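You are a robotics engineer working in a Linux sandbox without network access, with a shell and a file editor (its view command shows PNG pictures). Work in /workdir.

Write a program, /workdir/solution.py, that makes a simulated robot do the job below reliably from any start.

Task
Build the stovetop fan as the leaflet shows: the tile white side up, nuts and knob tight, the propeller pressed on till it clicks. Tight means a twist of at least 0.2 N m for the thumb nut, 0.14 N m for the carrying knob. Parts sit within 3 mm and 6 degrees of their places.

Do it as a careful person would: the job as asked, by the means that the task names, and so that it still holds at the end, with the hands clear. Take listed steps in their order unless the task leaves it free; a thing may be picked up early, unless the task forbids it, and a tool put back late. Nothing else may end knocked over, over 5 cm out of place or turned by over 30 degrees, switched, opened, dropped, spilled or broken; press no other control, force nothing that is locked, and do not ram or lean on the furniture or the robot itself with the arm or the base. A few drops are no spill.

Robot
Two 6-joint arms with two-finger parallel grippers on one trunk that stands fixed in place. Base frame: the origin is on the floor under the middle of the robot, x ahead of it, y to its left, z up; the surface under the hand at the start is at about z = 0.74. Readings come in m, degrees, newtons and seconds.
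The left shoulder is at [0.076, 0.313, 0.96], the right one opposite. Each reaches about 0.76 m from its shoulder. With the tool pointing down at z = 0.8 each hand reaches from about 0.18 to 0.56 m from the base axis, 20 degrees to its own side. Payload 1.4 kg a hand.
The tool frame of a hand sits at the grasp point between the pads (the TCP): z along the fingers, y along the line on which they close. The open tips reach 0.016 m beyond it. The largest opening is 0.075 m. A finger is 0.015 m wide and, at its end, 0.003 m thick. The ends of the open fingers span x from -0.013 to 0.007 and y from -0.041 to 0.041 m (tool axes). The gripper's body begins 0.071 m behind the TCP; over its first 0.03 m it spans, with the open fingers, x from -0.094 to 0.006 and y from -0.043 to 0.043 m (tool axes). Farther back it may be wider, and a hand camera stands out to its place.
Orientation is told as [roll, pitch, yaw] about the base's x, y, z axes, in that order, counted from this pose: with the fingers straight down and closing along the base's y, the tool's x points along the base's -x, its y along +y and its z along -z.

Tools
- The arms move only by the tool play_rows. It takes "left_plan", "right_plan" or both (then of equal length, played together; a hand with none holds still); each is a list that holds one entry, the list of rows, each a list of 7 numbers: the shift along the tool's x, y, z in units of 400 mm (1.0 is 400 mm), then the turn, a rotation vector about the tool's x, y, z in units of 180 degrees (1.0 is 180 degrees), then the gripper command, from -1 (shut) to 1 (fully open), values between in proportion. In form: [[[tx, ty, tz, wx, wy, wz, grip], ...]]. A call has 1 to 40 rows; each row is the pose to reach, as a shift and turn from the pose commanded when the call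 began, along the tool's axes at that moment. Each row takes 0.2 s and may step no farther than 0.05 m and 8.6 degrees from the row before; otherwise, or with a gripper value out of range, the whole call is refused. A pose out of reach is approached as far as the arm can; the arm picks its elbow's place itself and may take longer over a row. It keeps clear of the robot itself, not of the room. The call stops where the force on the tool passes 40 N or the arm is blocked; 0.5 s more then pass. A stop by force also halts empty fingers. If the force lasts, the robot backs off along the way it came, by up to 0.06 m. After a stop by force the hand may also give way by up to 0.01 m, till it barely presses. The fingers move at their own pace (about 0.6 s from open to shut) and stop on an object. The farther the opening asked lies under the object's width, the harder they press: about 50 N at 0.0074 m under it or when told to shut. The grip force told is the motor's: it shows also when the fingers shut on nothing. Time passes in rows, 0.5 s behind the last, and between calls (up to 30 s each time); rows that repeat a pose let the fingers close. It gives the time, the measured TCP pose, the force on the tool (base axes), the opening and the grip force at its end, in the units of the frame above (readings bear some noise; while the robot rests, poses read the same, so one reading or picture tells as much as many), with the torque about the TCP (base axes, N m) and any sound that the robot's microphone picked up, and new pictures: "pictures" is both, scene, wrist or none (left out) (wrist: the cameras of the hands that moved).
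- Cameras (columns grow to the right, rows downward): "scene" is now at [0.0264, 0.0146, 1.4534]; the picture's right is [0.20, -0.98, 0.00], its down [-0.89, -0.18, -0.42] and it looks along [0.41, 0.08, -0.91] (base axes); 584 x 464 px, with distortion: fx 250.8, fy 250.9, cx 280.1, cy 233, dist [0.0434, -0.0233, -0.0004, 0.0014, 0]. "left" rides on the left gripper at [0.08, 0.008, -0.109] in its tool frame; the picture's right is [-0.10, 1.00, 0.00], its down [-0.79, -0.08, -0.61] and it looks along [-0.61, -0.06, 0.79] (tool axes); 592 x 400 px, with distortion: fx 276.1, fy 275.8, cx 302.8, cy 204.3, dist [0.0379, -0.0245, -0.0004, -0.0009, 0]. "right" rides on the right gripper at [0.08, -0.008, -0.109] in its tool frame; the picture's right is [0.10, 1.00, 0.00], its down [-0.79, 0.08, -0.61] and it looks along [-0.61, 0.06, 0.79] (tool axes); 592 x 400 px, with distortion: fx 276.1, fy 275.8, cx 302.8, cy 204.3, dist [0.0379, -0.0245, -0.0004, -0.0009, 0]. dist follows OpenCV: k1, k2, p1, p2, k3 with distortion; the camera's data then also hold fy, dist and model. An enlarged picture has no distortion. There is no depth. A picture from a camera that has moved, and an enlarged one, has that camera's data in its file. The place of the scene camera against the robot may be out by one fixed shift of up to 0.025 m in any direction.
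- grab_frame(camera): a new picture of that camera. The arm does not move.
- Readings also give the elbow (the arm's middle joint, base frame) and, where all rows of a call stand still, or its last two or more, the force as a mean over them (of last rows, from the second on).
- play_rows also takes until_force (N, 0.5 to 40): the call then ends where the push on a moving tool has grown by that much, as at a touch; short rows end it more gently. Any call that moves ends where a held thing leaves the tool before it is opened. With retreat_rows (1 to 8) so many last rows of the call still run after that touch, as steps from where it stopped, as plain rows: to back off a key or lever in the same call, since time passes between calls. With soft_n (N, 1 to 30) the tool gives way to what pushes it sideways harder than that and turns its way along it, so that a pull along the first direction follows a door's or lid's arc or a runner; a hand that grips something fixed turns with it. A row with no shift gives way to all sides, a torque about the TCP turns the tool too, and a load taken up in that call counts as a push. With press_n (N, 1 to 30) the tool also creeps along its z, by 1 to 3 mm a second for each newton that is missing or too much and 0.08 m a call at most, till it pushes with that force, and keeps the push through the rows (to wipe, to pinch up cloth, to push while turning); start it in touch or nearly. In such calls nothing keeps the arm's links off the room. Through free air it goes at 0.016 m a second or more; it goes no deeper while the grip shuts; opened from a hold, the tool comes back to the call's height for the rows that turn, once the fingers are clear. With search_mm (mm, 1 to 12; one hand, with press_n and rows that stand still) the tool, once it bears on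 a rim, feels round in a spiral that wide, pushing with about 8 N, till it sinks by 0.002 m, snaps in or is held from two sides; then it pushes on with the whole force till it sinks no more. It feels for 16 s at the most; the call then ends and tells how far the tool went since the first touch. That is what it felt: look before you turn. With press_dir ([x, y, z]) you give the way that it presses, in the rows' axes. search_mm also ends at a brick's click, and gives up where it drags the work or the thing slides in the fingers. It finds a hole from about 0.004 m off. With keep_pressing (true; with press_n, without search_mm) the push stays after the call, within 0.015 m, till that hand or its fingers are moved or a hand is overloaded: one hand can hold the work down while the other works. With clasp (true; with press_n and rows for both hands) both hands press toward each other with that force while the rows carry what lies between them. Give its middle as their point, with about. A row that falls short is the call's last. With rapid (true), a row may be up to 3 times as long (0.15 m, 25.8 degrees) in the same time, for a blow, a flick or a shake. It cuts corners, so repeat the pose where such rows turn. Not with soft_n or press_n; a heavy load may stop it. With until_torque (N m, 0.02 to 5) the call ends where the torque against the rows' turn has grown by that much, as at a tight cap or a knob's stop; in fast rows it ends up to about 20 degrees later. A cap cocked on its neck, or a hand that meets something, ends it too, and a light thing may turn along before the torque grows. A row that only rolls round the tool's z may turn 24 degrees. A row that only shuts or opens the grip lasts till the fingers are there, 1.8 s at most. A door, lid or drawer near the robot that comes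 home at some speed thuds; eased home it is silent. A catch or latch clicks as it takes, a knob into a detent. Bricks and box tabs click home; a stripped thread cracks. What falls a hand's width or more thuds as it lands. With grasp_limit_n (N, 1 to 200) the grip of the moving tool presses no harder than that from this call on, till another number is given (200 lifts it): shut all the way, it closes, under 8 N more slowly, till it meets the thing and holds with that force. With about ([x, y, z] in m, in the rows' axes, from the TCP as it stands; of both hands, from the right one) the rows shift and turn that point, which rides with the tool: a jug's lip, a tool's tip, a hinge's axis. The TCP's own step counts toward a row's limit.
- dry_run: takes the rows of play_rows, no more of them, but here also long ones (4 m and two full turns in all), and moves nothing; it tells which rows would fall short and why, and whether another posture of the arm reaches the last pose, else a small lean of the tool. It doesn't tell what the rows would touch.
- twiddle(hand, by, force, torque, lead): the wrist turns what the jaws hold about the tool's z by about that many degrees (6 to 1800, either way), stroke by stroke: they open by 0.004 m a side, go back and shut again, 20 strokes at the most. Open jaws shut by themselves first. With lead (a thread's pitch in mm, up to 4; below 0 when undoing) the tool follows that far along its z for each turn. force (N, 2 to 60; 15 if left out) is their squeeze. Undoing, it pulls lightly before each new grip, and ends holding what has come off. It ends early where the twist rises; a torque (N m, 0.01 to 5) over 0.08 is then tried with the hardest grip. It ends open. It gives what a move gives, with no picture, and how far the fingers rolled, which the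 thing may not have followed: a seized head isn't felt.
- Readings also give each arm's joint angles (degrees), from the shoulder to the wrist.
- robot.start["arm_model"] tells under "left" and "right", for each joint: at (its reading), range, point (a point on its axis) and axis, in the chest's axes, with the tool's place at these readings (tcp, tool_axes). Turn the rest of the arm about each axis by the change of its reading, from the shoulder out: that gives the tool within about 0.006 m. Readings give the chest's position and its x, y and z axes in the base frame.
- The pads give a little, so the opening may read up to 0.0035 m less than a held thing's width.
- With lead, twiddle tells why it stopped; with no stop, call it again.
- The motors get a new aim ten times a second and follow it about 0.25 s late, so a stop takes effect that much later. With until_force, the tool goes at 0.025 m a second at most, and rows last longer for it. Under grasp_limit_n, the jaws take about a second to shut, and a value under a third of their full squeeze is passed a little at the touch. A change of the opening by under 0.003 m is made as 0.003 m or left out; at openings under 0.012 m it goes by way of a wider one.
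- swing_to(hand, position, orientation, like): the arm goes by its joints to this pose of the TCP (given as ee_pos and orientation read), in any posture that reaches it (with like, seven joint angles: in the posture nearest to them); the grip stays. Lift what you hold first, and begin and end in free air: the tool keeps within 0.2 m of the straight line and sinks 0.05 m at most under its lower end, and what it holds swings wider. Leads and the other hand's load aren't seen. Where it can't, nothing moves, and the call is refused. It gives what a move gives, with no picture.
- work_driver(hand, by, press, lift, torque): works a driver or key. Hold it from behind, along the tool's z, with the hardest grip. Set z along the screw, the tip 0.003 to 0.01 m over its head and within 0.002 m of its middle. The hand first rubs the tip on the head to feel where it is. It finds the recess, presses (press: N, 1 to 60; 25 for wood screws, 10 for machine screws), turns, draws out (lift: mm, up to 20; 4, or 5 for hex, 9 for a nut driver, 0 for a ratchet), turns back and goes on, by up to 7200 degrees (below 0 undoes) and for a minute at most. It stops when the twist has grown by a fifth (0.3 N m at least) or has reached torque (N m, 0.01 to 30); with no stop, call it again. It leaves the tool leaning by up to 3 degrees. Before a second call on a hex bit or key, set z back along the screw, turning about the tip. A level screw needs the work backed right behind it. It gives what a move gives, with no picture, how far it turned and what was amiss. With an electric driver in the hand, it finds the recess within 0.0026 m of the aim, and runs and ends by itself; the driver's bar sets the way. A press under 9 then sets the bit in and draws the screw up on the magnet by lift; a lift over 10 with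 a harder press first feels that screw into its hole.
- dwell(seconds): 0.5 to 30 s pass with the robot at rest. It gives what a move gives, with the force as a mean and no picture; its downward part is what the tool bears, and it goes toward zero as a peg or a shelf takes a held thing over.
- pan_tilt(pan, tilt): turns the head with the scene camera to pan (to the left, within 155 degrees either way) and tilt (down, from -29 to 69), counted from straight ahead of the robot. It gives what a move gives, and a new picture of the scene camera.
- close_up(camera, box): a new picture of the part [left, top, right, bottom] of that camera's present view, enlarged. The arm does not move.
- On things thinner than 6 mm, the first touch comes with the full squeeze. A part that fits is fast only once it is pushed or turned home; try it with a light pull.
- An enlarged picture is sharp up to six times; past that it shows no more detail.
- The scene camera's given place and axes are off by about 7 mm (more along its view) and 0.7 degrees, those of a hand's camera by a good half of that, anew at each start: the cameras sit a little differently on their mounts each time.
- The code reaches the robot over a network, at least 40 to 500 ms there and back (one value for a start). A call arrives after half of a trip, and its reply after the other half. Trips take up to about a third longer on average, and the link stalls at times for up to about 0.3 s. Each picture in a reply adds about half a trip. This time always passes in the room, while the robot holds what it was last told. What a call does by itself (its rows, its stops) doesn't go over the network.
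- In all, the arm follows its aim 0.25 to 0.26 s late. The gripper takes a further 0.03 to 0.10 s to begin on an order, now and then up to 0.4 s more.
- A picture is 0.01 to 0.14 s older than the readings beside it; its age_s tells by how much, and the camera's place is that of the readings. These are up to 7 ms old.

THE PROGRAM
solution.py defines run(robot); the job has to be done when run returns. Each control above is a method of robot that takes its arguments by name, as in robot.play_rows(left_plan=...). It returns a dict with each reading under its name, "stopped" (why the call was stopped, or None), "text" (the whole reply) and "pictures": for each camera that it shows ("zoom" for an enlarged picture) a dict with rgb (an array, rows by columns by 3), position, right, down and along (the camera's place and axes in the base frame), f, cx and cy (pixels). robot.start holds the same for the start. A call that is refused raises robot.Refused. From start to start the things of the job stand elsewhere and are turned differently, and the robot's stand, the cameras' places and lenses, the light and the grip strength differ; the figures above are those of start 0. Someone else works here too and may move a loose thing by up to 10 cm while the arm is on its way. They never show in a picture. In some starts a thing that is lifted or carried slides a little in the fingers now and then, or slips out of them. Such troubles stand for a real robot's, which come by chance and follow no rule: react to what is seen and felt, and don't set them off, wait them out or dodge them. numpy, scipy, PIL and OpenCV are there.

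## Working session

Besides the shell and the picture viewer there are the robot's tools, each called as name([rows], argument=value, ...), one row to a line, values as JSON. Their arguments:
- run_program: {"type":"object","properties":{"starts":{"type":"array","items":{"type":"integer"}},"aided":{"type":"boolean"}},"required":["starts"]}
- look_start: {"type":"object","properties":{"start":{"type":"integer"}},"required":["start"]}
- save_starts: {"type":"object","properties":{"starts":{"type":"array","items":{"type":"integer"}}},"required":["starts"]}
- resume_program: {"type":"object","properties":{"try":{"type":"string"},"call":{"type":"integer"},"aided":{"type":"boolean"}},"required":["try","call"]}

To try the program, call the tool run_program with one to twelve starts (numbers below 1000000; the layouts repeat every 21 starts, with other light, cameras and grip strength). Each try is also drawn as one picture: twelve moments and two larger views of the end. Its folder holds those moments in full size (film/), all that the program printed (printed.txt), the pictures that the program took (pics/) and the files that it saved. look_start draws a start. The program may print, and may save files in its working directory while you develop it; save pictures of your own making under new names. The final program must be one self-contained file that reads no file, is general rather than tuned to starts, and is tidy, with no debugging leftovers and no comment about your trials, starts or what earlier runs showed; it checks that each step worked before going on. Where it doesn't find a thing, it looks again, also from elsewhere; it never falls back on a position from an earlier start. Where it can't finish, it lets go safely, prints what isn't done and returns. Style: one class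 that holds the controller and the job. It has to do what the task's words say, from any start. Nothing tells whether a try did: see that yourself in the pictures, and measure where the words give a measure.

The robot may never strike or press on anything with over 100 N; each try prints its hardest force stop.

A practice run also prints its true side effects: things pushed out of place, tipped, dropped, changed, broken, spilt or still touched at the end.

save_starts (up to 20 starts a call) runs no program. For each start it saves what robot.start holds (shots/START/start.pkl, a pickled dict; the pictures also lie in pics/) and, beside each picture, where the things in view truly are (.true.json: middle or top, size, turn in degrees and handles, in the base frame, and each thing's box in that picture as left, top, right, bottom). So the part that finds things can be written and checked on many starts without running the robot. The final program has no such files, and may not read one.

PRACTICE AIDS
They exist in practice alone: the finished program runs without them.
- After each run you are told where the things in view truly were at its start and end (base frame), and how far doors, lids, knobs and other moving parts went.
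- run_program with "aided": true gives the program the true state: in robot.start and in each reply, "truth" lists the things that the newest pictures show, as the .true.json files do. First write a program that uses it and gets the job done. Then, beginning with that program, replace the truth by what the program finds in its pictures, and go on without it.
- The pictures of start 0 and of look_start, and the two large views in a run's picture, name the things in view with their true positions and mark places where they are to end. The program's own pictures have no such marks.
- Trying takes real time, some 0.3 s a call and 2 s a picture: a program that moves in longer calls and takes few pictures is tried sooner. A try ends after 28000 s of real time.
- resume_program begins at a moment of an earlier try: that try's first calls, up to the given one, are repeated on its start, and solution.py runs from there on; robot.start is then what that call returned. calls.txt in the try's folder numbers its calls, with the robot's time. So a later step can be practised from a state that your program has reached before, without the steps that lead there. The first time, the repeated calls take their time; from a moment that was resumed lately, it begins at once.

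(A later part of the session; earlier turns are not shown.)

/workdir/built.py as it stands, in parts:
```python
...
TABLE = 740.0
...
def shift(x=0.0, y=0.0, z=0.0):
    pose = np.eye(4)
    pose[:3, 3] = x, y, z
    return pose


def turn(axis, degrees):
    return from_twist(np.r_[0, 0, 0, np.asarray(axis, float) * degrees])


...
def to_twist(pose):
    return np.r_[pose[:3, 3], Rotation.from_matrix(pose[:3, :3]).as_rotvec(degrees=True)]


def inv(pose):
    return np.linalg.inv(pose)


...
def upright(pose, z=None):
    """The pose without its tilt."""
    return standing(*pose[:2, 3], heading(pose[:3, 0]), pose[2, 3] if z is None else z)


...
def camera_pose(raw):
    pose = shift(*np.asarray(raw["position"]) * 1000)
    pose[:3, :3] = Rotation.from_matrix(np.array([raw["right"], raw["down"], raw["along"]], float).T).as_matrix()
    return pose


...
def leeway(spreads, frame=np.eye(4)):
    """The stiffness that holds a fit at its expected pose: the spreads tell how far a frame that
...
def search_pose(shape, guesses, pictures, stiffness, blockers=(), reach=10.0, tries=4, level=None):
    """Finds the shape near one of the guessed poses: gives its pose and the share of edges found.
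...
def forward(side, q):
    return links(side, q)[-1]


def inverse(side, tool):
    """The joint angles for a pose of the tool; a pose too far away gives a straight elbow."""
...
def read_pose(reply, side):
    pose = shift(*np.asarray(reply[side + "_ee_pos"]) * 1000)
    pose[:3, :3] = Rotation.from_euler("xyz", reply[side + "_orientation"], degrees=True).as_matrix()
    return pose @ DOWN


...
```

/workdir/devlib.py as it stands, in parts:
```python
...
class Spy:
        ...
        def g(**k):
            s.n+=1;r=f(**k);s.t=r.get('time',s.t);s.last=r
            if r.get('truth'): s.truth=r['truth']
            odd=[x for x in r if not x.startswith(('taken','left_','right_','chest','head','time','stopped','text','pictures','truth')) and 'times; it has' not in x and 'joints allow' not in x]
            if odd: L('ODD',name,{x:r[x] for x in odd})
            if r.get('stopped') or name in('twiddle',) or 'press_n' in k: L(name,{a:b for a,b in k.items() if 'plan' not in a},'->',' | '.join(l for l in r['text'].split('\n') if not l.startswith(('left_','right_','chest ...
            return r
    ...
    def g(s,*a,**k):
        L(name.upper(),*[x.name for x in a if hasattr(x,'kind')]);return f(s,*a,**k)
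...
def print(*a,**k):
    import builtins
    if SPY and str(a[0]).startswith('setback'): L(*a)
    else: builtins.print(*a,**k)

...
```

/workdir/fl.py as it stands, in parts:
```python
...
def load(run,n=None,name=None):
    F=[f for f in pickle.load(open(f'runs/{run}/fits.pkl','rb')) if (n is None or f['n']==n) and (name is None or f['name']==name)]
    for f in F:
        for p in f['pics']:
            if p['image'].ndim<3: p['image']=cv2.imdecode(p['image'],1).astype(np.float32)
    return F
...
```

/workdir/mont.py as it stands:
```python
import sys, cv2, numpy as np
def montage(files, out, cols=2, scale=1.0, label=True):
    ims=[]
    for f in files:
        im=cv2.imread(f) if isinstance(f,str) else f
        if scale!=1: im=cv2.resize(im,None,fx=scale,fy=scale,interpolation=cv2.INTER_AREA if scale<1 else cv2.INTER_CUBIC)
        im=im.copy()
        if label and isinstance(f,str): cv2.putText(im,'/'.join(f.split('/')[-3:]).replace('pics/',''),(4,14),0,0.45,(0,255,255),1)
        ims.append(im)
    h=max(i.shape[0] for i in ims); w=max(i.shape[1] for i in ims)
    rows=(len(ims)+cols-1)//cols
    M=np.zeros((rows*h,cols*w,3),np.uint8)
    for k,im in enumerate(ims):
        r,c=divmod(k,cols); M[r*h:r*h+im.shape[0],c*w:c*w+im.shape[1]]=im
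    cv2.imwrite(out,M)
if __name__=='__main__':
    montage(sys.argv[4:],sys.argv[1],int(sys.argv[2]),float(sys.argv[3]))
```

```bash
cd /workdir && cut -c1-220 runs/072_start20/log.txt | head -60; echo; cut -c1-220 runs/072_start15/log.txt | tail -40
```

```text
[0 0s] STEP 0 finding the parts cpu 1
[1 3s]     mv l  d [ 28.4 -35.4  32.5  -7.7  -0.6  27.7] err [-0.09 -0.42  0.25  0.17 -0.33 -0.19] mm [-1.7 -0.6 -0.2] F [-0.9 -0.1  0.3] sag [-0.  -0.2  0.1  0.1 -0.2 -0.1]
[3 4s]   fit fing q=0.89 at [199.08 305.01 952.08] yaw 179.8 tilt 170.0 d [-1.17  5.51 -2.23 -0.16  0.04  0.11]
[4 8s]     mv r  d [-14.4 -40.9  39.7  -8.6   0.8 -14.1] err [ 0.3  -0.44  0.12  0.02  0.15  0.29] mm [-0.5  0.5  0.4] F [ 0.   0.2 -0.3] sag [ 0.1 -0.2  0.1  0.   0.1  0.1]
[6 9s]   fit fing q=0.90 at [ 199.49 -297.08  952.5 ] yaw -179.9 tilt 170.3 d [-0.51  2.12 -2.96 -0.11  0.2  -0.07]
[8 15s]     mv l  d [-60.   19.2 -12.2  -7.    0.2   0.1] err [ 0.12  1.19 -0.06 -0.12  0.86  1.01] mm [-0.8  1.1 -3.9] F [0.7 0.5 0.4] sag [ 0.   0.4  0.1  0.   0.3 -0.1]
[9 18s]     mv r  d [-60.3  18.9 -12.2  -6.7  -0.2  -0.3] err [-0.03  0.76  0.45 -0.11 -0.11 -0.72] mm [-1.2  1.4 -4.6] F [-0.3 -0.1 -1. ] sag [ 0.1  0.2  0.3 -0.   0.1 -0.2]
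[18 18s]   fit foot q=0.80 at [594.37 -18.79 736.48] yaw -158.6 tilt 0.4 d [-11.86   6.16  -3.52   0.35   0.24  25.39]
[19 18s]   fit propeller q=0.88 at [ 670.26 -281.13  747.08] yaw 66.5 tilt 0.4 d [-8.4  -0.18  7.08 -0.3   0.22 18.52]
[20 18s]   fit block q=0.87 at [661.81 237.65 735.58] yaw 133.6 tilt 0.6 d [-54.27  14.38  -4.42   0.06   0.64 -42.43]
[21 18s]   fit motor q=0.75 at [ 519.69 -160.94  728.77] yaw -65.7 tilt 0.2 d [-18.14 -16.75 -11.23  -0.21  -0.02 114.35]
[22 18s]   fit tile q=0.89 at [350.03  19.81 734.78] yaw 56.5 tilt 0.1 d [ 0.91 -1.34 -5.22 -0.05  0.09  8.54]
[23 18s]   fit thermometer q=0.63 at [400.17 -70.67 748.25] yaw -3.7 tilt 0.4 d [-4.81  2.92  8.25 -0.37  0.04 -3.69]
[24 18s]   fit thermometer q=0.36 at [419.33 126.11 729.34] yaw -4.9 tilt 0.6 d [  3.4   -1.18 -10.66  -0.01  -0.65  -4.91]
[25 18s]   fit knob q=0.86 at [416.74 125.25 725.99] yaw 1.8 tilt 0.4 d [  6.42   2.16 -14.01   0.1   -0.41   1.79]
[26 18s]   fit spacer q=0.88 at [399.96 186.33 729.35] yaw 1.1 tilt 0.1 d [  4.5    2.56 -10.65  -0.15  -0.03   1.14]
[27 18s]   fit spacer q=0.88 at [551.32 334.42 729.7 ] yaw -1.9 tilt 0.2 d [  6.24   4.04 -10.3   -0.15  -0.14  -1.87]
[28 18s]   fit nut q=0.82 at [711.93 -69.82 740.28] yaw 2.6 tilt 0.0 d [-1.14  0.08  0.28 -0.    0.03  2.57]
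[29 18s]   fit nut q=0.85 at [ 478.38 -271.28  737.67] yaw -8.6 tilt 0.2 d [-0.01 -0.65 -2.33  0.19 -0.01 -8.6 ]
[30 18s]   fit foot q=0.79 at [594.76 -18.83 736.21] yaw -158.6 tilt 0.4 d [-0.34  0.18 -0.27 -0.04 -0.03  0.03]
[31 42s]     mv l  d [ 88.7  54.2 -37.8 -37.4  -1.5  -2.2] err [ 0.05 -0.51  0.45 -0.33 -0.58  0.05] mm [-1.1 -1.9  2.4] F [-2.2  0.4 -0.3] sag [ 0.   0.1  0.3 -0.1 -0.  -0.1]
[33 43s]   fit foot q=0.35 at [573.21  -3.86 742.34] yaw -149.1 tilt 3.6 d [ 14.64 -21.07   2.34   3.29  -1.56   9.56]
[34 48s]     mv l  d [ -9.5  16.3 -31.2  25.2 -21.5 -45.8] err [-0.03 -0.69  0.41 -0.1   0.19  0.3 ] mm [0.2 0.6 4.2] F [-2.4  0.6 -0.5] sag [ 0.   0.1  0.3 -0.1 -0.  -0.1]
[35 48s]   fit foot q=0.59 at [569.94  -8.96 743.86] yaw -160.1 tilt 2.0 d [ 19.55 -17.51   3.86   1.74  -1.01  -1.47]
[36 56s]     mv l  d [ 19.  -10.3  11.    6.1  35.2  92.3] err [-0.05 -0.19  0.21  0.1  -0.46 -0.47] mm [-1.5  0.3  0.5] F [-1.9  0.9 -0.5] sag [ 0.   0.   0.4 -0.1 -0.  -0.1]
[37 56s]   fit foot q=0.73 at [574.81  -4.07 740.81] yaw -157.1 tilt 0.5 d [ 0.79  1.78  0.81 -0.15 -0.47  1.36]
[38 61s]     mv l  d [-10.3 -12.8  26.3 -25.  -15.4 -48.2] err [ 0.13  0.7  -0.43 -0.56  0.64  0.6 ] mm [ 3.1 -1.3 -2.8] F [ 1.4 -0.6 -0.4] sag [ 0.   0.   0.4 -0.4 -0.  -0.1]
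[39 61s]   fit foot q=0.68 at [571.78  -7.84 738.68] yaw -157.7 tilt 0.5 d [-1.09  0.03 -1.32  0.1  -0.52  0.61]
[40 65s]     mv l  d [ -5.4  19.4 -35.2  25.  -11.8 -34. ] err [-0.07 -0.43  0.39  0.15  0.05  0.1 ] mm [-1.2  1.3  1.7] F [-2.9  0.9 -1. ] sag [ 0.   0.   0.4 -0.4 -0.  -0.1]
[41 65s]   fit foot q=0.77 at [571.16  -9.93 739.46] yaw -158.1 tilt 0.3 d [ 0.23  1.33 -0.54 -0.07 -0.26  0.16]
[42 72s]     mv l  d [-83.4 -66.7  65.7   7.2  11.9  35.4] err [-0.1  -0.71 -0.15  0.56  0.15 -0.01] mm [-1.5 -1.   3.1] F [-1.1 -1.  -0.7] sag [-0.  -0.3  0.3 -0.1  0.  -0.1]
[43 78s]     mv r  d [ 89.8  66.2 -74.4   7.6  -0.   -0.2] err [-0.04  0.24 -0.48  0.44 -0.77  0.18] mm [-1.3  1.6  0.1] F [3.3 2.9 1.6] sag [ 0.1  0.2  0.3 -0.   0.1 -0.2]
[45 79s]   fit foot q=0.42 at [602.26  11.28 750.53] yaw -164.1 tilt 2.7 d [-35.67  -7.26  10.53   2.13   1.62  -5.89]
[46 84s]     mv r  d [ 10.   -5.   13.8 -12.3  15.8  48. ] err [-0.06  0.63  0.26 -0.18 -0.33  0.14] mm [-1.5 -0.7 -6.5] F [-0.6 -0.5 -0.4] sag [ 0.1  0.5  0.4 -0.1 -0.1 -0.1]
[47 84s]   fit foot q=0.34 at [605.26   6.87 742.77] yaw -166.1 tilt 3.8 d [-36.83  -2.06   2.77   0.23   3.84  -7.8 ]
[48 91s]     mv r  d [-21.9  -2.6  -0.3   3.1 -30.4 -98.6] err [-0.04  0.32 -0.47 -0.15  0.37  0.25] mm [ 2.5 -0.6 -0.4] F [2.1 0.4 0.5] sag [ 0.1  0.6  0.2 -0.2  0.1 -0. ]
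[49 91s]   fit foot q=0.30 at [598.86   6.18 752.15] yaw -162.3 tilt 3.0 d [-30.63  -3.79  12.15  -0.81   2.93  -3.94]
[50 96s]     mv r  d [ 11.8 -19.2  49.9 -53.   15.   50. ] err [-0.24 -0.19  0.2   0.09 -0.32 -0.18] mm [-0.5 -1.5  0.2] F [-0.3 -0.4 -0.7] sag [-0.   0.5  0.3 -0.2 -0.1 -0.1]
[51 96s]   fit foot q=0.21 at [692.37  75.15 739.66] yaw -171.6 tilt 2.8 d [-143.02  -33.27   -0.34    2.35    1.53  -13.33]
[52 100s]     mv r  d [  8.3  16.1 -40.4  43.   12.7  36.4] err [ 0.11 -0.9   0.25 -0.22  0.01 -0.16] mm [0.5 1.4 6.3] F [-1.2 -1.3 -0.2] sag [ 0.   0.1  0.4 -0.3 -0.1 -0.2]
[53 100s]   fit foot q=0.29 at [586.39  10.66 754.7 ] yaw -169.2 tilt 5.1 d [-20.7  -12.56  14.7   -3.84  -3.4  -10.98]
[54 107s]     mv r  d [-19.   -4.7  16.6 -18.4 -31.4 -73. ] err [ 0.3   0.12 -0.33  0.42  0.9   1.16] mm [-0.8  0.4 -0.1] F [-1.5  0.   0.1] sag [ 0.   0.2  0.4 -0.1 -0.1 -0.2]
[55 107s]   fit foot q=0.23 at [608.43  57.35 734.48] yaw -161.9 tilt 4.5 d [-58.45 -47.79  -5.52  -4.27   1.45  -3.59]
[56 114s]     mv r  d [-79.1 -51.3  34.8  29.6  18.5  36.5] err [ 0.15 -0.89 -0.09 -0.02 -0.05  0.24] mm [ 1.1 -0.1  3.5] F [-0.9  0.6 -0.8] sag [ 0.1 -0.3  0.4 -0.1 -0.1 -0.1]
[65 114s]   fit foot q=0.80 at [571.61  -8.69 739.93] yaw -158.4 tilt 0.2 d [-8.91  6.13 -0.07  0.18  0.03 25.6 ]
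[66 114s]   fit propeller q=0.89 at [ 649.64 -271.26  748.39] yaw 66.7 tilt 0.3 d [-8.92  0.17  8.39 -0.19  0.24 18.72]
[67 114s]   fit block q=0.87 at [638.1  247.98 739.38] yaw 133.8 tilt 0.4 d [-51.49  16.12  -0.62   0.02   0.39 -42.22]
[68 114s]   fit motor q=0.72 at [ 495.   -150.43  736.35] yaw -65.6 tilt 0.2 d [-13.4  -19.3   -3.65   0.09   0.22 114.42]
[69 114s]   fit tile q=0.89 at [327.16  29.02 739.2 ] yaw 56.7 tilt 0.1 d [-0.18  0.18 -0.8  -0.    0.11  8.71]
[70 114s]   fit thermometer q=0.64 at [382.59 -62.19 742.2 ] yaw 1.1 tilt 0.1 d [-1.42  2.42  2.2  -0.06  0.    1.09]
[71 114s]   fit thermometer q=0.30 at [393.68 134.77 738.77] yaw -16.7 tilt 0.7 d [ -0.27  -2.51  -1.23   0.06  -0.7  -16.74]
[72 114s]   fit knob q=0.86 at [389.78 133.43 737.82] yaw 0.2 tilt 0.5 d [ 0.4   0.38 -2.18  0.21 -0.49  0.16]
[73 114s]   fit spacer q=0.88 at [373.74 194.28 739.67] yaw 5.2 tilt 0.1 d [-0.7  -0.5  -0.33 -0.12 -0.01  5.19]
[74 114s]   fit spacer q=0.88 at [523.69 341.94 739.38] yaw -5.3 tilt 0.2 d [-0.37 -0.45 -0.62 -0.14 -0.15 -5.28]
[75 114s]   fit nut q=0.84 at [ 457.19 -262.02  739.92] yaw -3.6 tilt 0.2 d [-1.21  0.61 -0.08  0.21  0.01 -3.63]
[76 114s]   fit nut q=0.82 at [692.21 -59.65 740.17] yaw -0.4 tilt 0.2 d [-1.87  0.26  0.17 -0.04  0.17 -0.39]
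[77 114s] TRUE finding the parts [0.566, 0.007, 0.791] -158.0 
[77 114s] offsets [array([ 0.89, -0.41,  0.7 , -0.62,  2.6 ,  0.87]), array([ 0., -0., -0., -0., -0., -0.])] []
[77 114s] checkpoint s0
[77 114s] STEP 1 the foot cpu 36

[107 186s]     mv r  d [-88.6 -72.3  66.6  -4.7  -0.1   0.2] err [-0.02 -0.32 -0.66  0.56  0.29  1.05] mm [ 0.3 -0.7  3.9] F [0. 0. 1.] sag [ 0.2 -0.1 -0.1  0.2 -0.1  0.2]
[109 196s]     mv l  d [ 83.2  74.6 -64.5 -55.3 -27.1 -16.7] err [ 0.33  0.67  0.47  0.41 -0.06 -0.18] mm [ -6.2  -1.3 -11.7] F [-3.5  2.1 -0.9] sag [-0.2  0.2  0.1  0.2  0.7  0.7]
[110 196s]   fit foot q=0.66 at [656.46 -48.66 738.89] yaw -56.0 tilt 0.3 d [ 3.14  4.42 -0.28  0.49 -0.34 -0.22]
[111 198s]     mv l  d [-0.6  2.1 -2.1 -1.3 -0.3 -0.3] err [ 0.21 -0.26  0.02 -0.21 -0.4  -0.5 ] mm [-0.6 -3.2  3.5] F [-4.4  1.7  0.9] sag [-0.1  0.1  0.1  0.2  0.5  0.4]
[112 198s]   fit foot q=0.64 at [656.55 -50.06 738.94] yaw -57.1 tilt 0.6 d [ 1.22 -0.71  0.05  0.41  0.26 -1.11]
[113 201s]     mv l  d [  0.6   9.3 -11.3   2.4   0.1   0.4] err [ 0.01 -0.33  0.27 -0.58 -0.16 -0.27] mm [ 1.2 -1.   3.6] F [-5.   0.9  0.6] sag [-0.1  0.1  0.1  0.2  0.5  0.4]
[114 201s]   fit foot q=0.65 at [654.46 -50.82 738.54] yaw -56.3 tilt 0.3 d [-0.5  -2.17 -0.38 -0.37 -0.2   0.8 ]
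[115 204s]     mv l  d [0.  0.  0.  1.3 0.  0.7] err [-0.03 -0.24  0.41  0.05 -0.12 -0.48] mm [-0.9  0.8 -0.3] F [-2.3  1.2  0.2] sag [-0.1  0.1  0.1  0.2  0.5  0.4]
[116 204s]   fit foot q=0.67 at [654.09 -51.14 739.03] yaw -56.4 tilt 0.3 d [ 0.06 -0.49  0.5  -0.09 -0.01 -0.17]
[117 206s] setback: the fingers do not hold the foot
[120 210s]     mv l foot d [-0.1 -2.9 -2.2  5.2 -0.1 -0.1] err [-0.    0.86  1.55 -1.15 -0.28  0.05] mm [ -4.6   1.3 -17.2] F [-2.   0.4 -6.6] sag [-0.1  0.1  0.1  0.2  0.5  0.4]
[121 218s]     mv l foot d [ 32.8 -28.8  55.7 -32.6  29.1  17. ] err [-0.02 -0.56  0.72  0.34 -1.54 -0.89] mm [-5.1  1.3 -0.4] F [-1.   2.3 -5. ] sag [-0.1 -0.2  0.4  0.4  0.5  0.4]
[122 218s]   fit foot q=0.33 at [ 376.26 -197.9   769.42] yaw -58.4 tilt 1.3 d [0.36 1.8  0.16 0.78 0.48 0.68]
[122 218s]   fit foot q=0.43 at [ 377.59 -199.28  769.56] yaw -58.3 tilt 3.1 d [2.22 2.23 0.31 1.99 1.8  0.76]
[122 218s]   fit foot q=0.47 at [ 377.31 -195.17  770.31] yaw -56.1 tilt 1.9 d [-1.45  4.11  1.02  1.47  0.63  2.93]
[123 222s]     mv l foot d [-0.9  4.1  0.3 -5.6 -2.6  0.2] err [ 0.2  -0.2  -0.22  0.11 -0.35 -0.18] mm [-1.6 -2.9  3. ] F [ 0.   0.4 -4.8] sag [ 0.  -0.2  0.4  0.4  0.4  0.4]
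[124 224s]     mv l foot d [-0.2  1.7  0.3 -1.6  0.4  0.2] err [-0.03 -0.67 -0.34 -0.54 -0.35  0.15] mm [ 2.3 -5.  10.3] F [-1.4  1.5 -3.9] sag [ 0.  -0.2  0.4  0.4  0.4  0.4]
[124 224s] Traceback (most recent call last):
  File "solution.py", line 2174, in run
    try: f(robot)
         ~^^^^^^^
  File "solution.py", line 2267, in run
    whole(begin(robot))
    ~~~~~^^^^^^^^^^^^^^
  File "solution.py", line 2243, in whole
    ok=b.attempt(step)
  File "solution.py", line 2061, in attempt
    self.free_hands()
    ~~~~~~~~~~~~~~~^^
  File "solution.py", line 2054, in free_hands
    self.put(arm.load, self.plan_hop(arm.load, [arm.load.way])[1])
    ~~~~~~~~^^^^^^^^^^^^^^^^^^^^^^^^^^^^^^^^^^^^^^^^^^^^^^^^^^^^^^
  File "solution.py", line 1514, in put
    self.release(arm, part.kind.opening)
    ~~~~~~~~~~~~^^^^^^^^^^^^^^^^^^^^^^^^
  File "solution.py", line 1522, in release
    arm.sag = arm.bare_sag
              ^^^^^^^^^^^^
AttributeError: 'types.SimpleNamespace' object has no attribute 'bare_sag'
```

```bash
cd /workdir && cat > tmp/lag.py <<'E'
import pickle,glob,sys
exec(open('built.py').read())
np.set_printoptions(precision=1,suppress=True,linewidth=200)
for d in sorted(glob.glob('runs/07[12]_start*')):
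    try: K=pickle.load(open(d+'/kd.pkl','rb'))
    except Exception: continue
    F=[k for k in K if k[6]=='foot']
    print(d[5:],*[f"{k[0]}:{np.linalg.norm((forward(k[1],k[2])-forward(k[1],k[3]))[:3,3]):.0f}" for k in F[:8]], F[0][3] if F else '', F[0][2]-F[0][3] if F else '')
K=pickle.load(open('runs/072_start18/kd.pkl','rb'))
for k in K:
    if 128<k[0]<146: print(k[0],k[1],k[2],k[3],forward(k[1],k[3])[:3,3],k[4],k[5],k[8])
E
python3 tmp/lag.py; sed -n 130,142p runs/072_start18/calls.txt | cut -c1-300
```

```text
071_start0 137:67 140:27 142:27 143:21 [ 34.5  55.9  64.4  16.8 115.5  27. ] [ 0.1 -3.4 -2.  -4.4  1.7  0. ]
071_start1 85:25 87:21 89:14 90:13 [ 52.   45.4  68.9  63.9  91.  -10.5] [-0.1 -2.6 -1.3  1.6  0.   0.4]
071_start10 89:28 91:20 93:18 94:16 [30.1 49.3 62.1 64.9 95.6 36.5] [-0.1 -2.9 -1.  -0.1 -0.5  0. ]
071_start11 132:42 134:42 136:41 137:36 [ 23.6  55.6  56.2  49.6  53.  -62.4] [ 0.  -2.6 -1.8 -1.2 -2.6  0.2]
071_start2 119:22 122:20 124:23 125:16 [38.4 31.6 91.5 55.2 88.4 75.9] [ 0.  -2.1 -1.3  0.4 -1.2 -0.1]
071_start3 182:52 184:67 186:52 188:54 189:45 226:28 229:25 231:22 [ 21.   66.4  56.1  14.1  44.6 -35.2] [ 0.2 -2.4 -1.7 -3.9 -2.3 -0.2]
071_start4 81:33 84:24 86:19 87:16 [34.6 53.7 54.9 64.9 95.1 36.1] [ 0.  -2.7 -2.   0.1 -0.3 -0. ]
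071_start5 166:41 168:27 170:21 171:16 [ 12.2  54.7  56.1  55.9  56.1 -64.1] [-0.2 -2.5 -2.3 -0.6 -2.2  0.1]
071_start6 119:26 122:23 124:20 125:16 [38.7 39.9 78.8 61.9 90.2 57.3] [ 0.1 -2.5 -1.6  0.9 -0.9 -0. ]
071_start7 186:25 188:18 190:20 191:16 218:47 221:23 223:23 224:17 [29.  43.7 71.9 58.7 90.  -7.9] [-0.1 -2.2 -1.6  0.2  0.3 -0.2]
071_start8 106:38 109:24 111:19 112:18 [ 39.   53.1  56.2  56.3 101.1  28.5] [-0.  -2.6 -2.2 -0.9  0.2 -0. ]
071_start9 122:36 125:25 127:21 128:17 [21.5 46.4 67.9 50.5 99.4 23.6] [ 0.1 -2.6 -1.8 -1.2  0.2  0.1]
072_start12 140:33 143:39 145:28 146:23 161:66 164:25 166:25 167:23 [ 17.2  66.   31.   80.5  69.  -78.3] [-0.  -2.2 -2.6  0.4 -0.6  0.1]
072_start13 82:21 84:0 86:18 122:21 124:0 126:19 162:0 164:10 [ 42.9  34.8  87.3  59.   91.  -46.9] [-0.2 -2.4 -1.   0.8  1.  -0.1]
072_start14 139:26 142:19 144:20 145:15 [ 33.   60.4  40.8  66.6  61.1 -70.2] [-0.1 -1.9 -0.7 -1.1 -1.5 -0.2]
072_start15 118:63 120:83 121:64 123:60 124:51 [ 24.9  72.7  45.8   9.7  64.5 -14. ] [ 0.1 -2.7 -1.6 -5.  -1.8 -0.3]
072_start16 99:21 101:17 103:16 104:9 [ 24.1  42.2  75.3  64.9  89.8 -10.9] [ 0.  -2.5 -1.   1.2  0.3 -0.2]
072_start17 150:41 152:24 154:21 155:16 [  6.8  58.5  53.   56.7  47.4 -68.1] [-0.1 -3.1 -1.  -1.3 -3.  -0. ]
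072_start18 133:0 134:51 136:0 137:48 139:36 141:37 143:37 144:30 [ 36.6  62.9  49.9  26.1 121.4  33. ] [0. 0. 0. 0. 0. 0.]
072_start19 138:56 140:39 142:39 143:35 [ 32.5  53.9  58.8  37.2 112.4  36.2] [ 0.  -3.  -2.7 -2.2  1.3  0.1]
072_start20  
072_start22 82:25 84:23 86:14 87:14 [ 52.1  44.8  70.6  63.1  91.  -10.1] [-0.1 -2.5 -1.7  1.9 -0.3  0.2]
072_start26 147:41 149:24 151:20 152:16 [ 12.7  55.8  54.   56.9  56.7 -64. ] [-0.1 -3.6 -0.7 -1.4 -2.3  0.4]
072_start31 92:27 94:21 96:18 97:15 [30.4 48.  63.9 64.7 95.8 37.1] [-0.  -2.3 -1.8  0.2 -0.2  0.2]
129 left [ 36.2  66.3  50.3  18.1 121.7  32.4] [ 36.1  66.2  50.5  18.3 121.7  32.6] [618.2 -24.6 822.6] [ 1.6 -1.1  0. ] [ 0.  0. -0.] 74.89999999999999
131 left [ 36.2  66.3  50.3  18.1 121.7  32.4] [ 36.2  66.2  50.6  18.2 121.7  32.4] [618.  -25.2 822.6] [ 2.7 -1.2 -0.2] [0.1 0.2 0.1] 51.8
133 left [ 36.6  62.9  49.9  26.1 121.4  33. ] [ 36.6  62.9  49.9  26.1 121.4  33. ] [602.1 -20.8 844.3] [ 0.5  0.6 -4.3] [ 0.  -0.1  0. ] 51.8
134 left [ 36.6  60.5  48.3  22.5 122.9  33.1] [ 36.6  63.   50.1  25.5 121.3  33. ] [603.2 -21.2 843.4] [ 0.  -1.1 -5.7] [0.1 0.1 0. ] 51.8
135 right [-61.3 -10.9 119.   63.2  90.2   3.4] [-61.2 -11.3 119.3  63.1  90.7   3.8] [ 163.6 -486.6  955.9] [ 1.  -0.3  0.3] [ 0. -0. -0.] 57.1
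136 left [ 36.6  63.   45.9  32.3 120.7  33.1] [ 36.6  63.   45.9  32.3 120.7  33.1] [597.5 -18.9 856.2] [-0.1  0.2 -4.8] [ 0.  -0.1  0. ] 51.8
137 left [ 36.6  60.6  44.2  28.9 122.2  33.1] [ 36.6  63.1  45.9  31.8 120.6  33. ] [598.4 -19.9 856. ] [ 1.9 -1.2 -5.5] [ 0.1  0.1 -0. ] 51.8
138 right [-61.2 -10.9 119.   63.2  90.3   3.4] [-61.2 -11.3 119.3  63.1  90.7   3.9] [ 163.8 -486.6  955.9] [-0.4  0.7  0.1] [ 0.  0. -0.] 57.1
139 left [ 36.5  62.3  33.2  37.4 122.1  33. ] [ 36.5  63.   36.4  38.6 120.6  32.9] [606.5 -24.8 904. ] [ 0.5 -0.8 -4.2] [0. 0. 0.] 51.8
141 left [ 34.4  21.  120.2  -8.3  52.4 -35.9] [ 34.5  23.4 122.5  -8.5  56.1 -35.2] [380.7  -7.9 842.5] [-0.3  0.5 -5.8] [ 0. -0.  0.] 51.8
143 left [ 34.4  24.  120.7  -9.7  51.  -36.7] [ 34.5  26.6 122.6  -9.8  54.6 -36.5] [375.8  -7.8 822.7] [-1.1 -0.5 -6.2] [ 0.1 -0.   0.1] 51.8
144 left [ 34.4  25.5 121.1 -11.9  51.  -36.5] [ 34.4  27.5 122.6 -11.7  54.5 -36.1] [378.8 -10.2 820.2] [-0.9  0.8 -5.6] [ 0.  -0.1  0.1] 51.8
145 left [ 34.4  27.5 122.4 -11.7  54.4 -36.2] [ 34.5  27.6 122.7 -11.8  54.7 -36. ] [378.3  -9.6 818.8] [-0.9  1.3  1.6] [ 0.2  0.4 -0.1] 51.8
130 208.2 s close_up
131 210.1 s play_rows
132 210.3 s close_up
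133 214.0 s play_rows
134 215.1 s play_rows
135 215.9 s play_rows
136 218.8 s play_rows
137 219.8 s play_rows
138 220.7 s play_rows
139 223.2 s play_rows
140 233.1 s play_rows
141 235.8 s play_rows
142 235.9 s close_up
```

```bash
cd /workdir && cat > tmp/first.py <<'E'
import pickle,glob,sys,time
exec(open('built.py').read())
np.set_printoptions(precision=1,suppress=True,linewidth=200)
F=[f for f in pickle.load(open('runs/072_start20/fits.pkl','rb')) if f['name']=='foot']
free=leeway([50,50,50,5,5,10])
def pics(f): return [dict(p,image=cv2.imdecode(p['image'],1).astype(np.float32)) for p in f['pics']]
for f in F[:8]:
    P=pics(f);g=f['guess'];out=[]
    t=time.time()
    pose,q=search_pose(f['shape'],[g@turn(Z,y) for y in np.linspace(-15,15,11)],P,free,f['blockers'],45,5,TABLE);out.append(q)
    for r in range(3):
        p2,q2=search_pose(f['shape'],[upright(pose)@turn(Z,y) for y in np.linspace(-9,9,7)],P,free,f['blockers'],20,5,TABLE);out.append(q2)
        if q2>q: pose,q=p2,q2
    t1=time.time()-t;t=time.time()
    G=[shift(x,y)@g@turn(Z,w) for x in(-40,0,40) for y in (-40,0,40) for w in np.linspace(-15,15,7)]
    p3,q3=search_pose(f['shape'],G,P,free,f['blockers'],25,10,TABLE)
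    print(f['n'],np.array(out)*100,to_twist(inv(g)@pose),f'{t1:.1f}s | grid {q3:.2f}',to_twist(inv(g)@p3),f'{time.time()-t:.1f}s',P[0]['size'],P[0]['f'])
E
OMP_NUM_THREADS=1 python3 tmp/first.py; python3 mont.py tmp/m.jpg 3 0.8 runs/072_start20/fits/00{33,45,47,49,51,53}_foot0.jpg
```

```text
33 [35.5 68.4 68.4 68.4] [ 19.7 -15.2  -0.2   0.8  -1.8  -0.6] 3.2s | grid 0.68 [ 19.7 -15.2  -0.2   0.8  -1.8  -0.6] 3.6s [592 399] 344.8
45 [42.2 37.6 37.6 37.6] [-35.4  -7.2  11.1   2.1   1.7  -5.9] 2.9s | grid 0.42 [-36.   -7.3  10.    2.2   1.5  -5.9] 3.4s [592 399] 396.1
47 [33.8 32.6 32.6 32.6] [-36.5  -3.4   3.    0.8   3.8  -7.1] 3.0s | grid 0.33 [-35.5  -3.    3.8   2.8   3.6 -10.1] 3.5s [592 399] 412.2
49 [34.7 35.6 37.7 34.3] [-22.3   0.3  14.2  -0.5   2.1  -3.1] 3.1s | grid 0.34 [-23.3  -0.4  12.3  -0.1   1.9  -3.9] 3.2s [592 399] 457.8
51 [23.2 27.3 34.6 40.9] [-212.1 -120.8   -3.    -2.9   -4.1    3. ] 2.6s | grid 0.26 [-97.9 -36.    2.7  -1.5  -1.7  -5.7] 3.7s [592 399] 415.2
53 [28.2 34.4 34.9 34.5] [-40.1  -6.6   2.5   1.7   3.5  -6.1] 3.1s | grid 0.33 [-40.3  -8.8   1.9  -0.8   3.3  -3.9] 3.5s [592 399] 418.5
55 [23.3 30.5 29.6 29.6] [-100.4  -69.9   -0.4    2.6   -0.3   -7.1] 2.7s | grid 0.31 [-30.7 -13.    4.7   0.6  -0.2  -3.5] 3.4s [592 399] 407.7
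150 [28.4 26.9 26.9 26.9] [-33.1 -22.6   5.   -0.5   0.9  -7.9] 3.3s | grid 0.30 [-26.2 -19.3   8.7   0.9  -0.2  -7.2] 3.2s [592 399] 457.0
```

View /workdir/tmp/m.jpg

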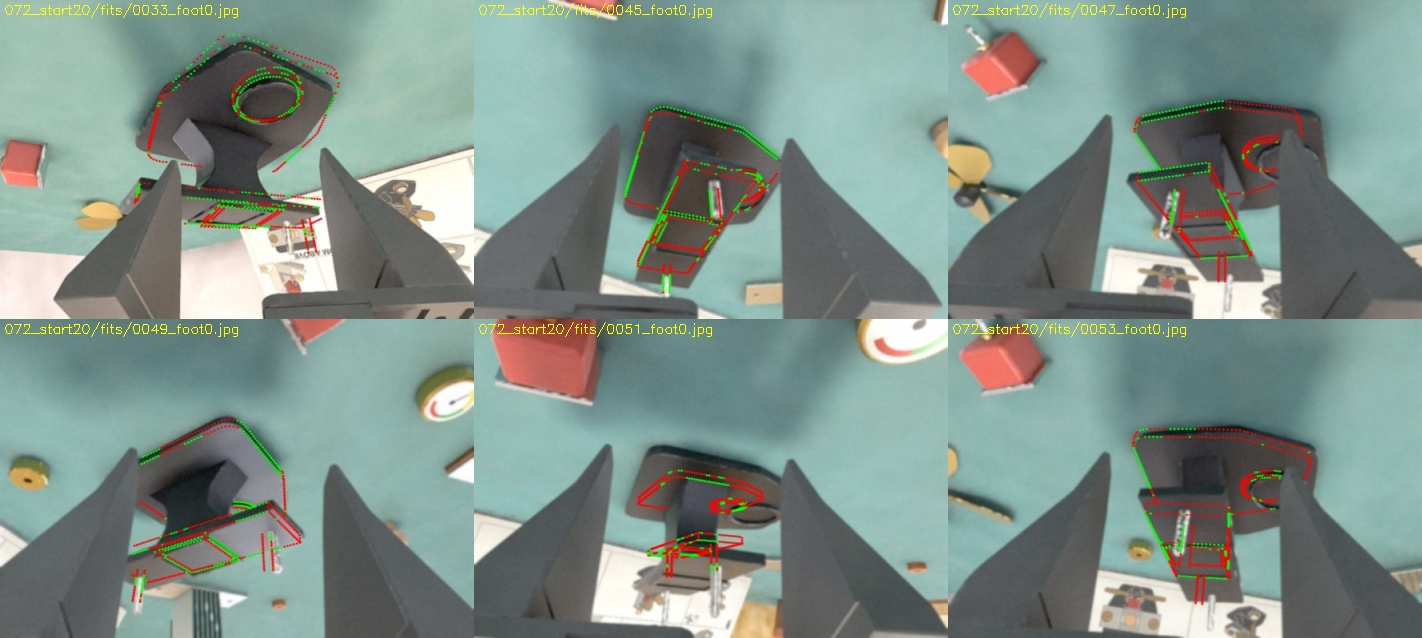

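```bash
cd /workdir && cat > tmp/first.py <<'E'
import pickle,glob,sys,time
exec(open('built.py').read())
np.set_printoptions(precision=1,suppress=True,linewidth=200)
F=[f for f in pickle.load(open('runs/072_start20/fits.pkl','rb')) if f['name']=='foot']
S=pickle.load(open('runs/072_start20/s0.pkl','rb')) if 0 else None
free=leeway([50,50,50,5,5,10])
def pics(f): return [dict(p,image=cv2.imdecode(p['image'],1).astype(np.float32)) for p in f['pics']]
st=pickle.load(open('shots/20/start.pkl','rb'))
for f in F[:8]:
    P=pics(f);g=f['guess'];side='left' if f['n']==33 else 'right'
    mount=inv(read_pose(st,side))@camera_pose(st['pictures'][side]);q=inverse(side,P[0]['pose']@inv(mount))
    t=time.time()
    G=[forward(side,q)@inv(forward(side,q+[0,0,0,*d]))@g for d in itertools.product((-4,0,4),(-4,0,4),(-8,-4,0,4,8))]
    p3,q3=search_pose(f['shape'],G,P,free,f['blockers'],20,8)
    t1=time.time()-t
    p4,q4=search_pose(f['shape'],[p3@turn(Z,y) for y in (-3,0,3)],P,free,f['blockers'],8,5)
    print(f['n'],f'{q3:.2f} {q4:.2f}',to_twist(inv(g)@p3),to_twist(inv(g)@p4),f'{t1:.1f}s')
E
OMP_NUM_THREADS=1 python3 tmp/first.py; grep -h "offsets" runs/07[12]_start*/log.txt | cut -c1-150
```

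```text
33 0.68 0.68 [ 19.7 -15.2  -0.2   0.8  -1.8  -0.5] [ 19.7 -15.2  -0.2   0.8  -1.8  -0.6] 3.3s
45 0.68 0.68 [-31.   -7.   23.   -0.    8.1  -4.8] [-31.   -7.   23.   -0.    8.1  -4.8] 3.0s
47 0.67 0.67 [-19.5 -19.5  26.8  -2.8   9.3  -4.8] [-19.5 -19.5  26.8  -2.8   9.3  -4.8] 3.5s
49 0.69 0.69 [-28.6   4.6  19.1   1.5   6.9  -4.6] [-28.6   4.6  19.1   1.5   6.9  -4.6] 3.2s
51 0.49 0.61 [-15.8 -10.5  36.7  -3.    6.1  -6. ] [-12.6  -8.8  39.9  -2.7   8.   -5.4] 3.2s
53 0.71 0.70 [-20.9 -18.5  27.5  -2.8   8.9  -4.8] [-20.9 -18.5  27.6  -2.7   9.   -4.8] 3.2s
55 0.64 0.64 [-17.9   0.4  24.2   0.9   6.6  -3.9] [-17.9   0.4  24.2   0.9   6.6  -3.9] 3.3s
150 0.51 0.75 [-25.7 -20.   25.7  -3.    7.   -4. ] [-22.1 -20.2  25.5  -2.9   8.4  -4.7] 2.5s
[69 103s] offsets [array([-0.21,  0.51, -0.47,  2.31,  1.91, -3.13]), array([ 1.4 , -0.51,  0.67, -1.11,  0.44, -3.69])] []
[69 115s] offsets [array([-0.16,  0.54, -0.16,  2.12, -1.49,  2.24]), array([-1.27,  0.31,  0.61,  2.59, -0.7 , -7.53])] []
[79 110s] offsets [array([ 0.63, -0.15, -0.17, -3.77, -0.07, -2.69]), array([ 0.57, -0.56,  0.33, -3.53,  2.46,  0.46])] []
[70 91s] offsets [array([-0.03, -0.86,  1.45, -0.69,  0.43,  2.51]), array([-0.39, -0.35,  0.62,  0.18, -0.44,  0.07])] []
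[68 100s] offsets [array([ 1.73, -0.5 ,  0.81, -0.16,  2.24, -0.23]), array([ 0.32, -0.36,  0.71,  1.48,  1.51,  1.47])] []
[88 116s] offsets [array([-0.49, -0.21,  0.24, -1.42, -0.15,  0.31]), array([-0.26,  0.02, -0.28, -1.17, -0.62,  0.18])] []
[71 90s] offsets [array([-0.51, -0.39,  1.02, -1.46, -1.89, -2.26]), array([-0.  , -0.09,  0.17, -0.55,  0.18, -2.37])] []
[67 90s] offsets [array([-0.5 ,  0.38, -0.23,  0.69, -1.28, -0.96]), array([ 0.24, -0.18,  0.21,  0.59,  1.37, -0.58])] []
[72 97s] offsets [array([ 0.11, -0.3 ,  0.71, -0.49,  1.46, -4.76]), array([ 0.34,  0.25, -0.05, -0.17, -0.16,  3.18])] []
[67 88s] offsets [array([ 0.87, -0.72,  0.43, -2.98, -1.91,  0.24]), array([-0.68,  0.05,  0.32,  0.22,  2.38, -1.47])] []
[75 88s] offsets [array([-1.21, -0.42,  1.01, -1.55, -1.56, -1.02]), array([-0.15, -0.5 ,  0.42, -2.69, -2.38, -3.68])] []
[67 102s] offsets [array([-1.  ,  0.45, -0.6 ,  2.17,  1.49, -3.47]), array([ 1.24, -0.59,  0.6 , -2.01,  0.17,  3.13])] []
[75 104s] offsets [array([ 0.11, -0.68,  0.84, -1.2 ,  0.64,  0.33]), array([-0.26,  0.02,  0.29, -0.91, -0.63, -0.6 ])] []
[72 94s] offsets [array([ 0.41, -0.48,  1.  , -1.63,  1.34,  1.72]), array([-0.97, -0.42,  0.38, -0.23, -0.97,  3.13])] []
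[73 91s] offsets [array([ 3.12, -0.44,  0.07, -3.06,  1.94, -2.07]), array([-2.22,  0.4 , -0.05,  2.61,  0.52,  0.08])] []
[83 113s] offsets [array([-0.26,  1.79, -3.31, -1.69, -3.21, -2.99]), array([-0.34,  0.62, -1.62, -0.74,  2.78,  1.62])] []
[69 95s] offsets [array([-0.22, -0.38,  0.02, -0.96, -0.11,  0.  ]), array([ 0.47, -0.4 ,  0.91, -1.85,  1.59,  0.87])] []
[70 96s] offsets [array([-0.  ,  0.47, -1.09, -2.06,  1.35, -1.64]), array([ 0.24,  0.28, -1.18, -2.52,  0.22,  0.3 ])] []
[80 110s] offsets [array([-1.89,  1.4 , -1.62,  4.01, -0.72, -2.12]), array([ 1.52, -0.43,  0.53, -2.13,  0.2 , -3.24])] []
[69 107s] offsets [array([-1.38,  0.24,  0.34,  2.99, -0.43, -1.23]), array([ 1.15, -0.22,  0.37, -0.38, -0.24, -3.97])] []
[77 114s] offsets [array([ 0.89, -0.41,  0.7 , -0.62,  2.6 ,  0.87]), array([ 0., -0., -0., -0., -0., -0.])] []
[70 106s] offsets [array([ 0.06, -0.29,  1.03,  1.75, -1.65,  2.44]), array([-0.56, -0.07,  1.09,  2.49, -0.54, -6.88])] []
[73 118s] offsets [array([-0.53,  0.46, -0.39,  0.78, -1.19, -0.71]), array([ 0.15, -0.08,  0.13,  0.52,  1.41, -0.53])] []
[82 106s] offsets [array([-0.03, -1.14,  1.3 , -4.42, -0.44, -3.52]), array([ 1.07, -0.16, -0.33, -3.28,  2.4 ,  0.73])] []
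```

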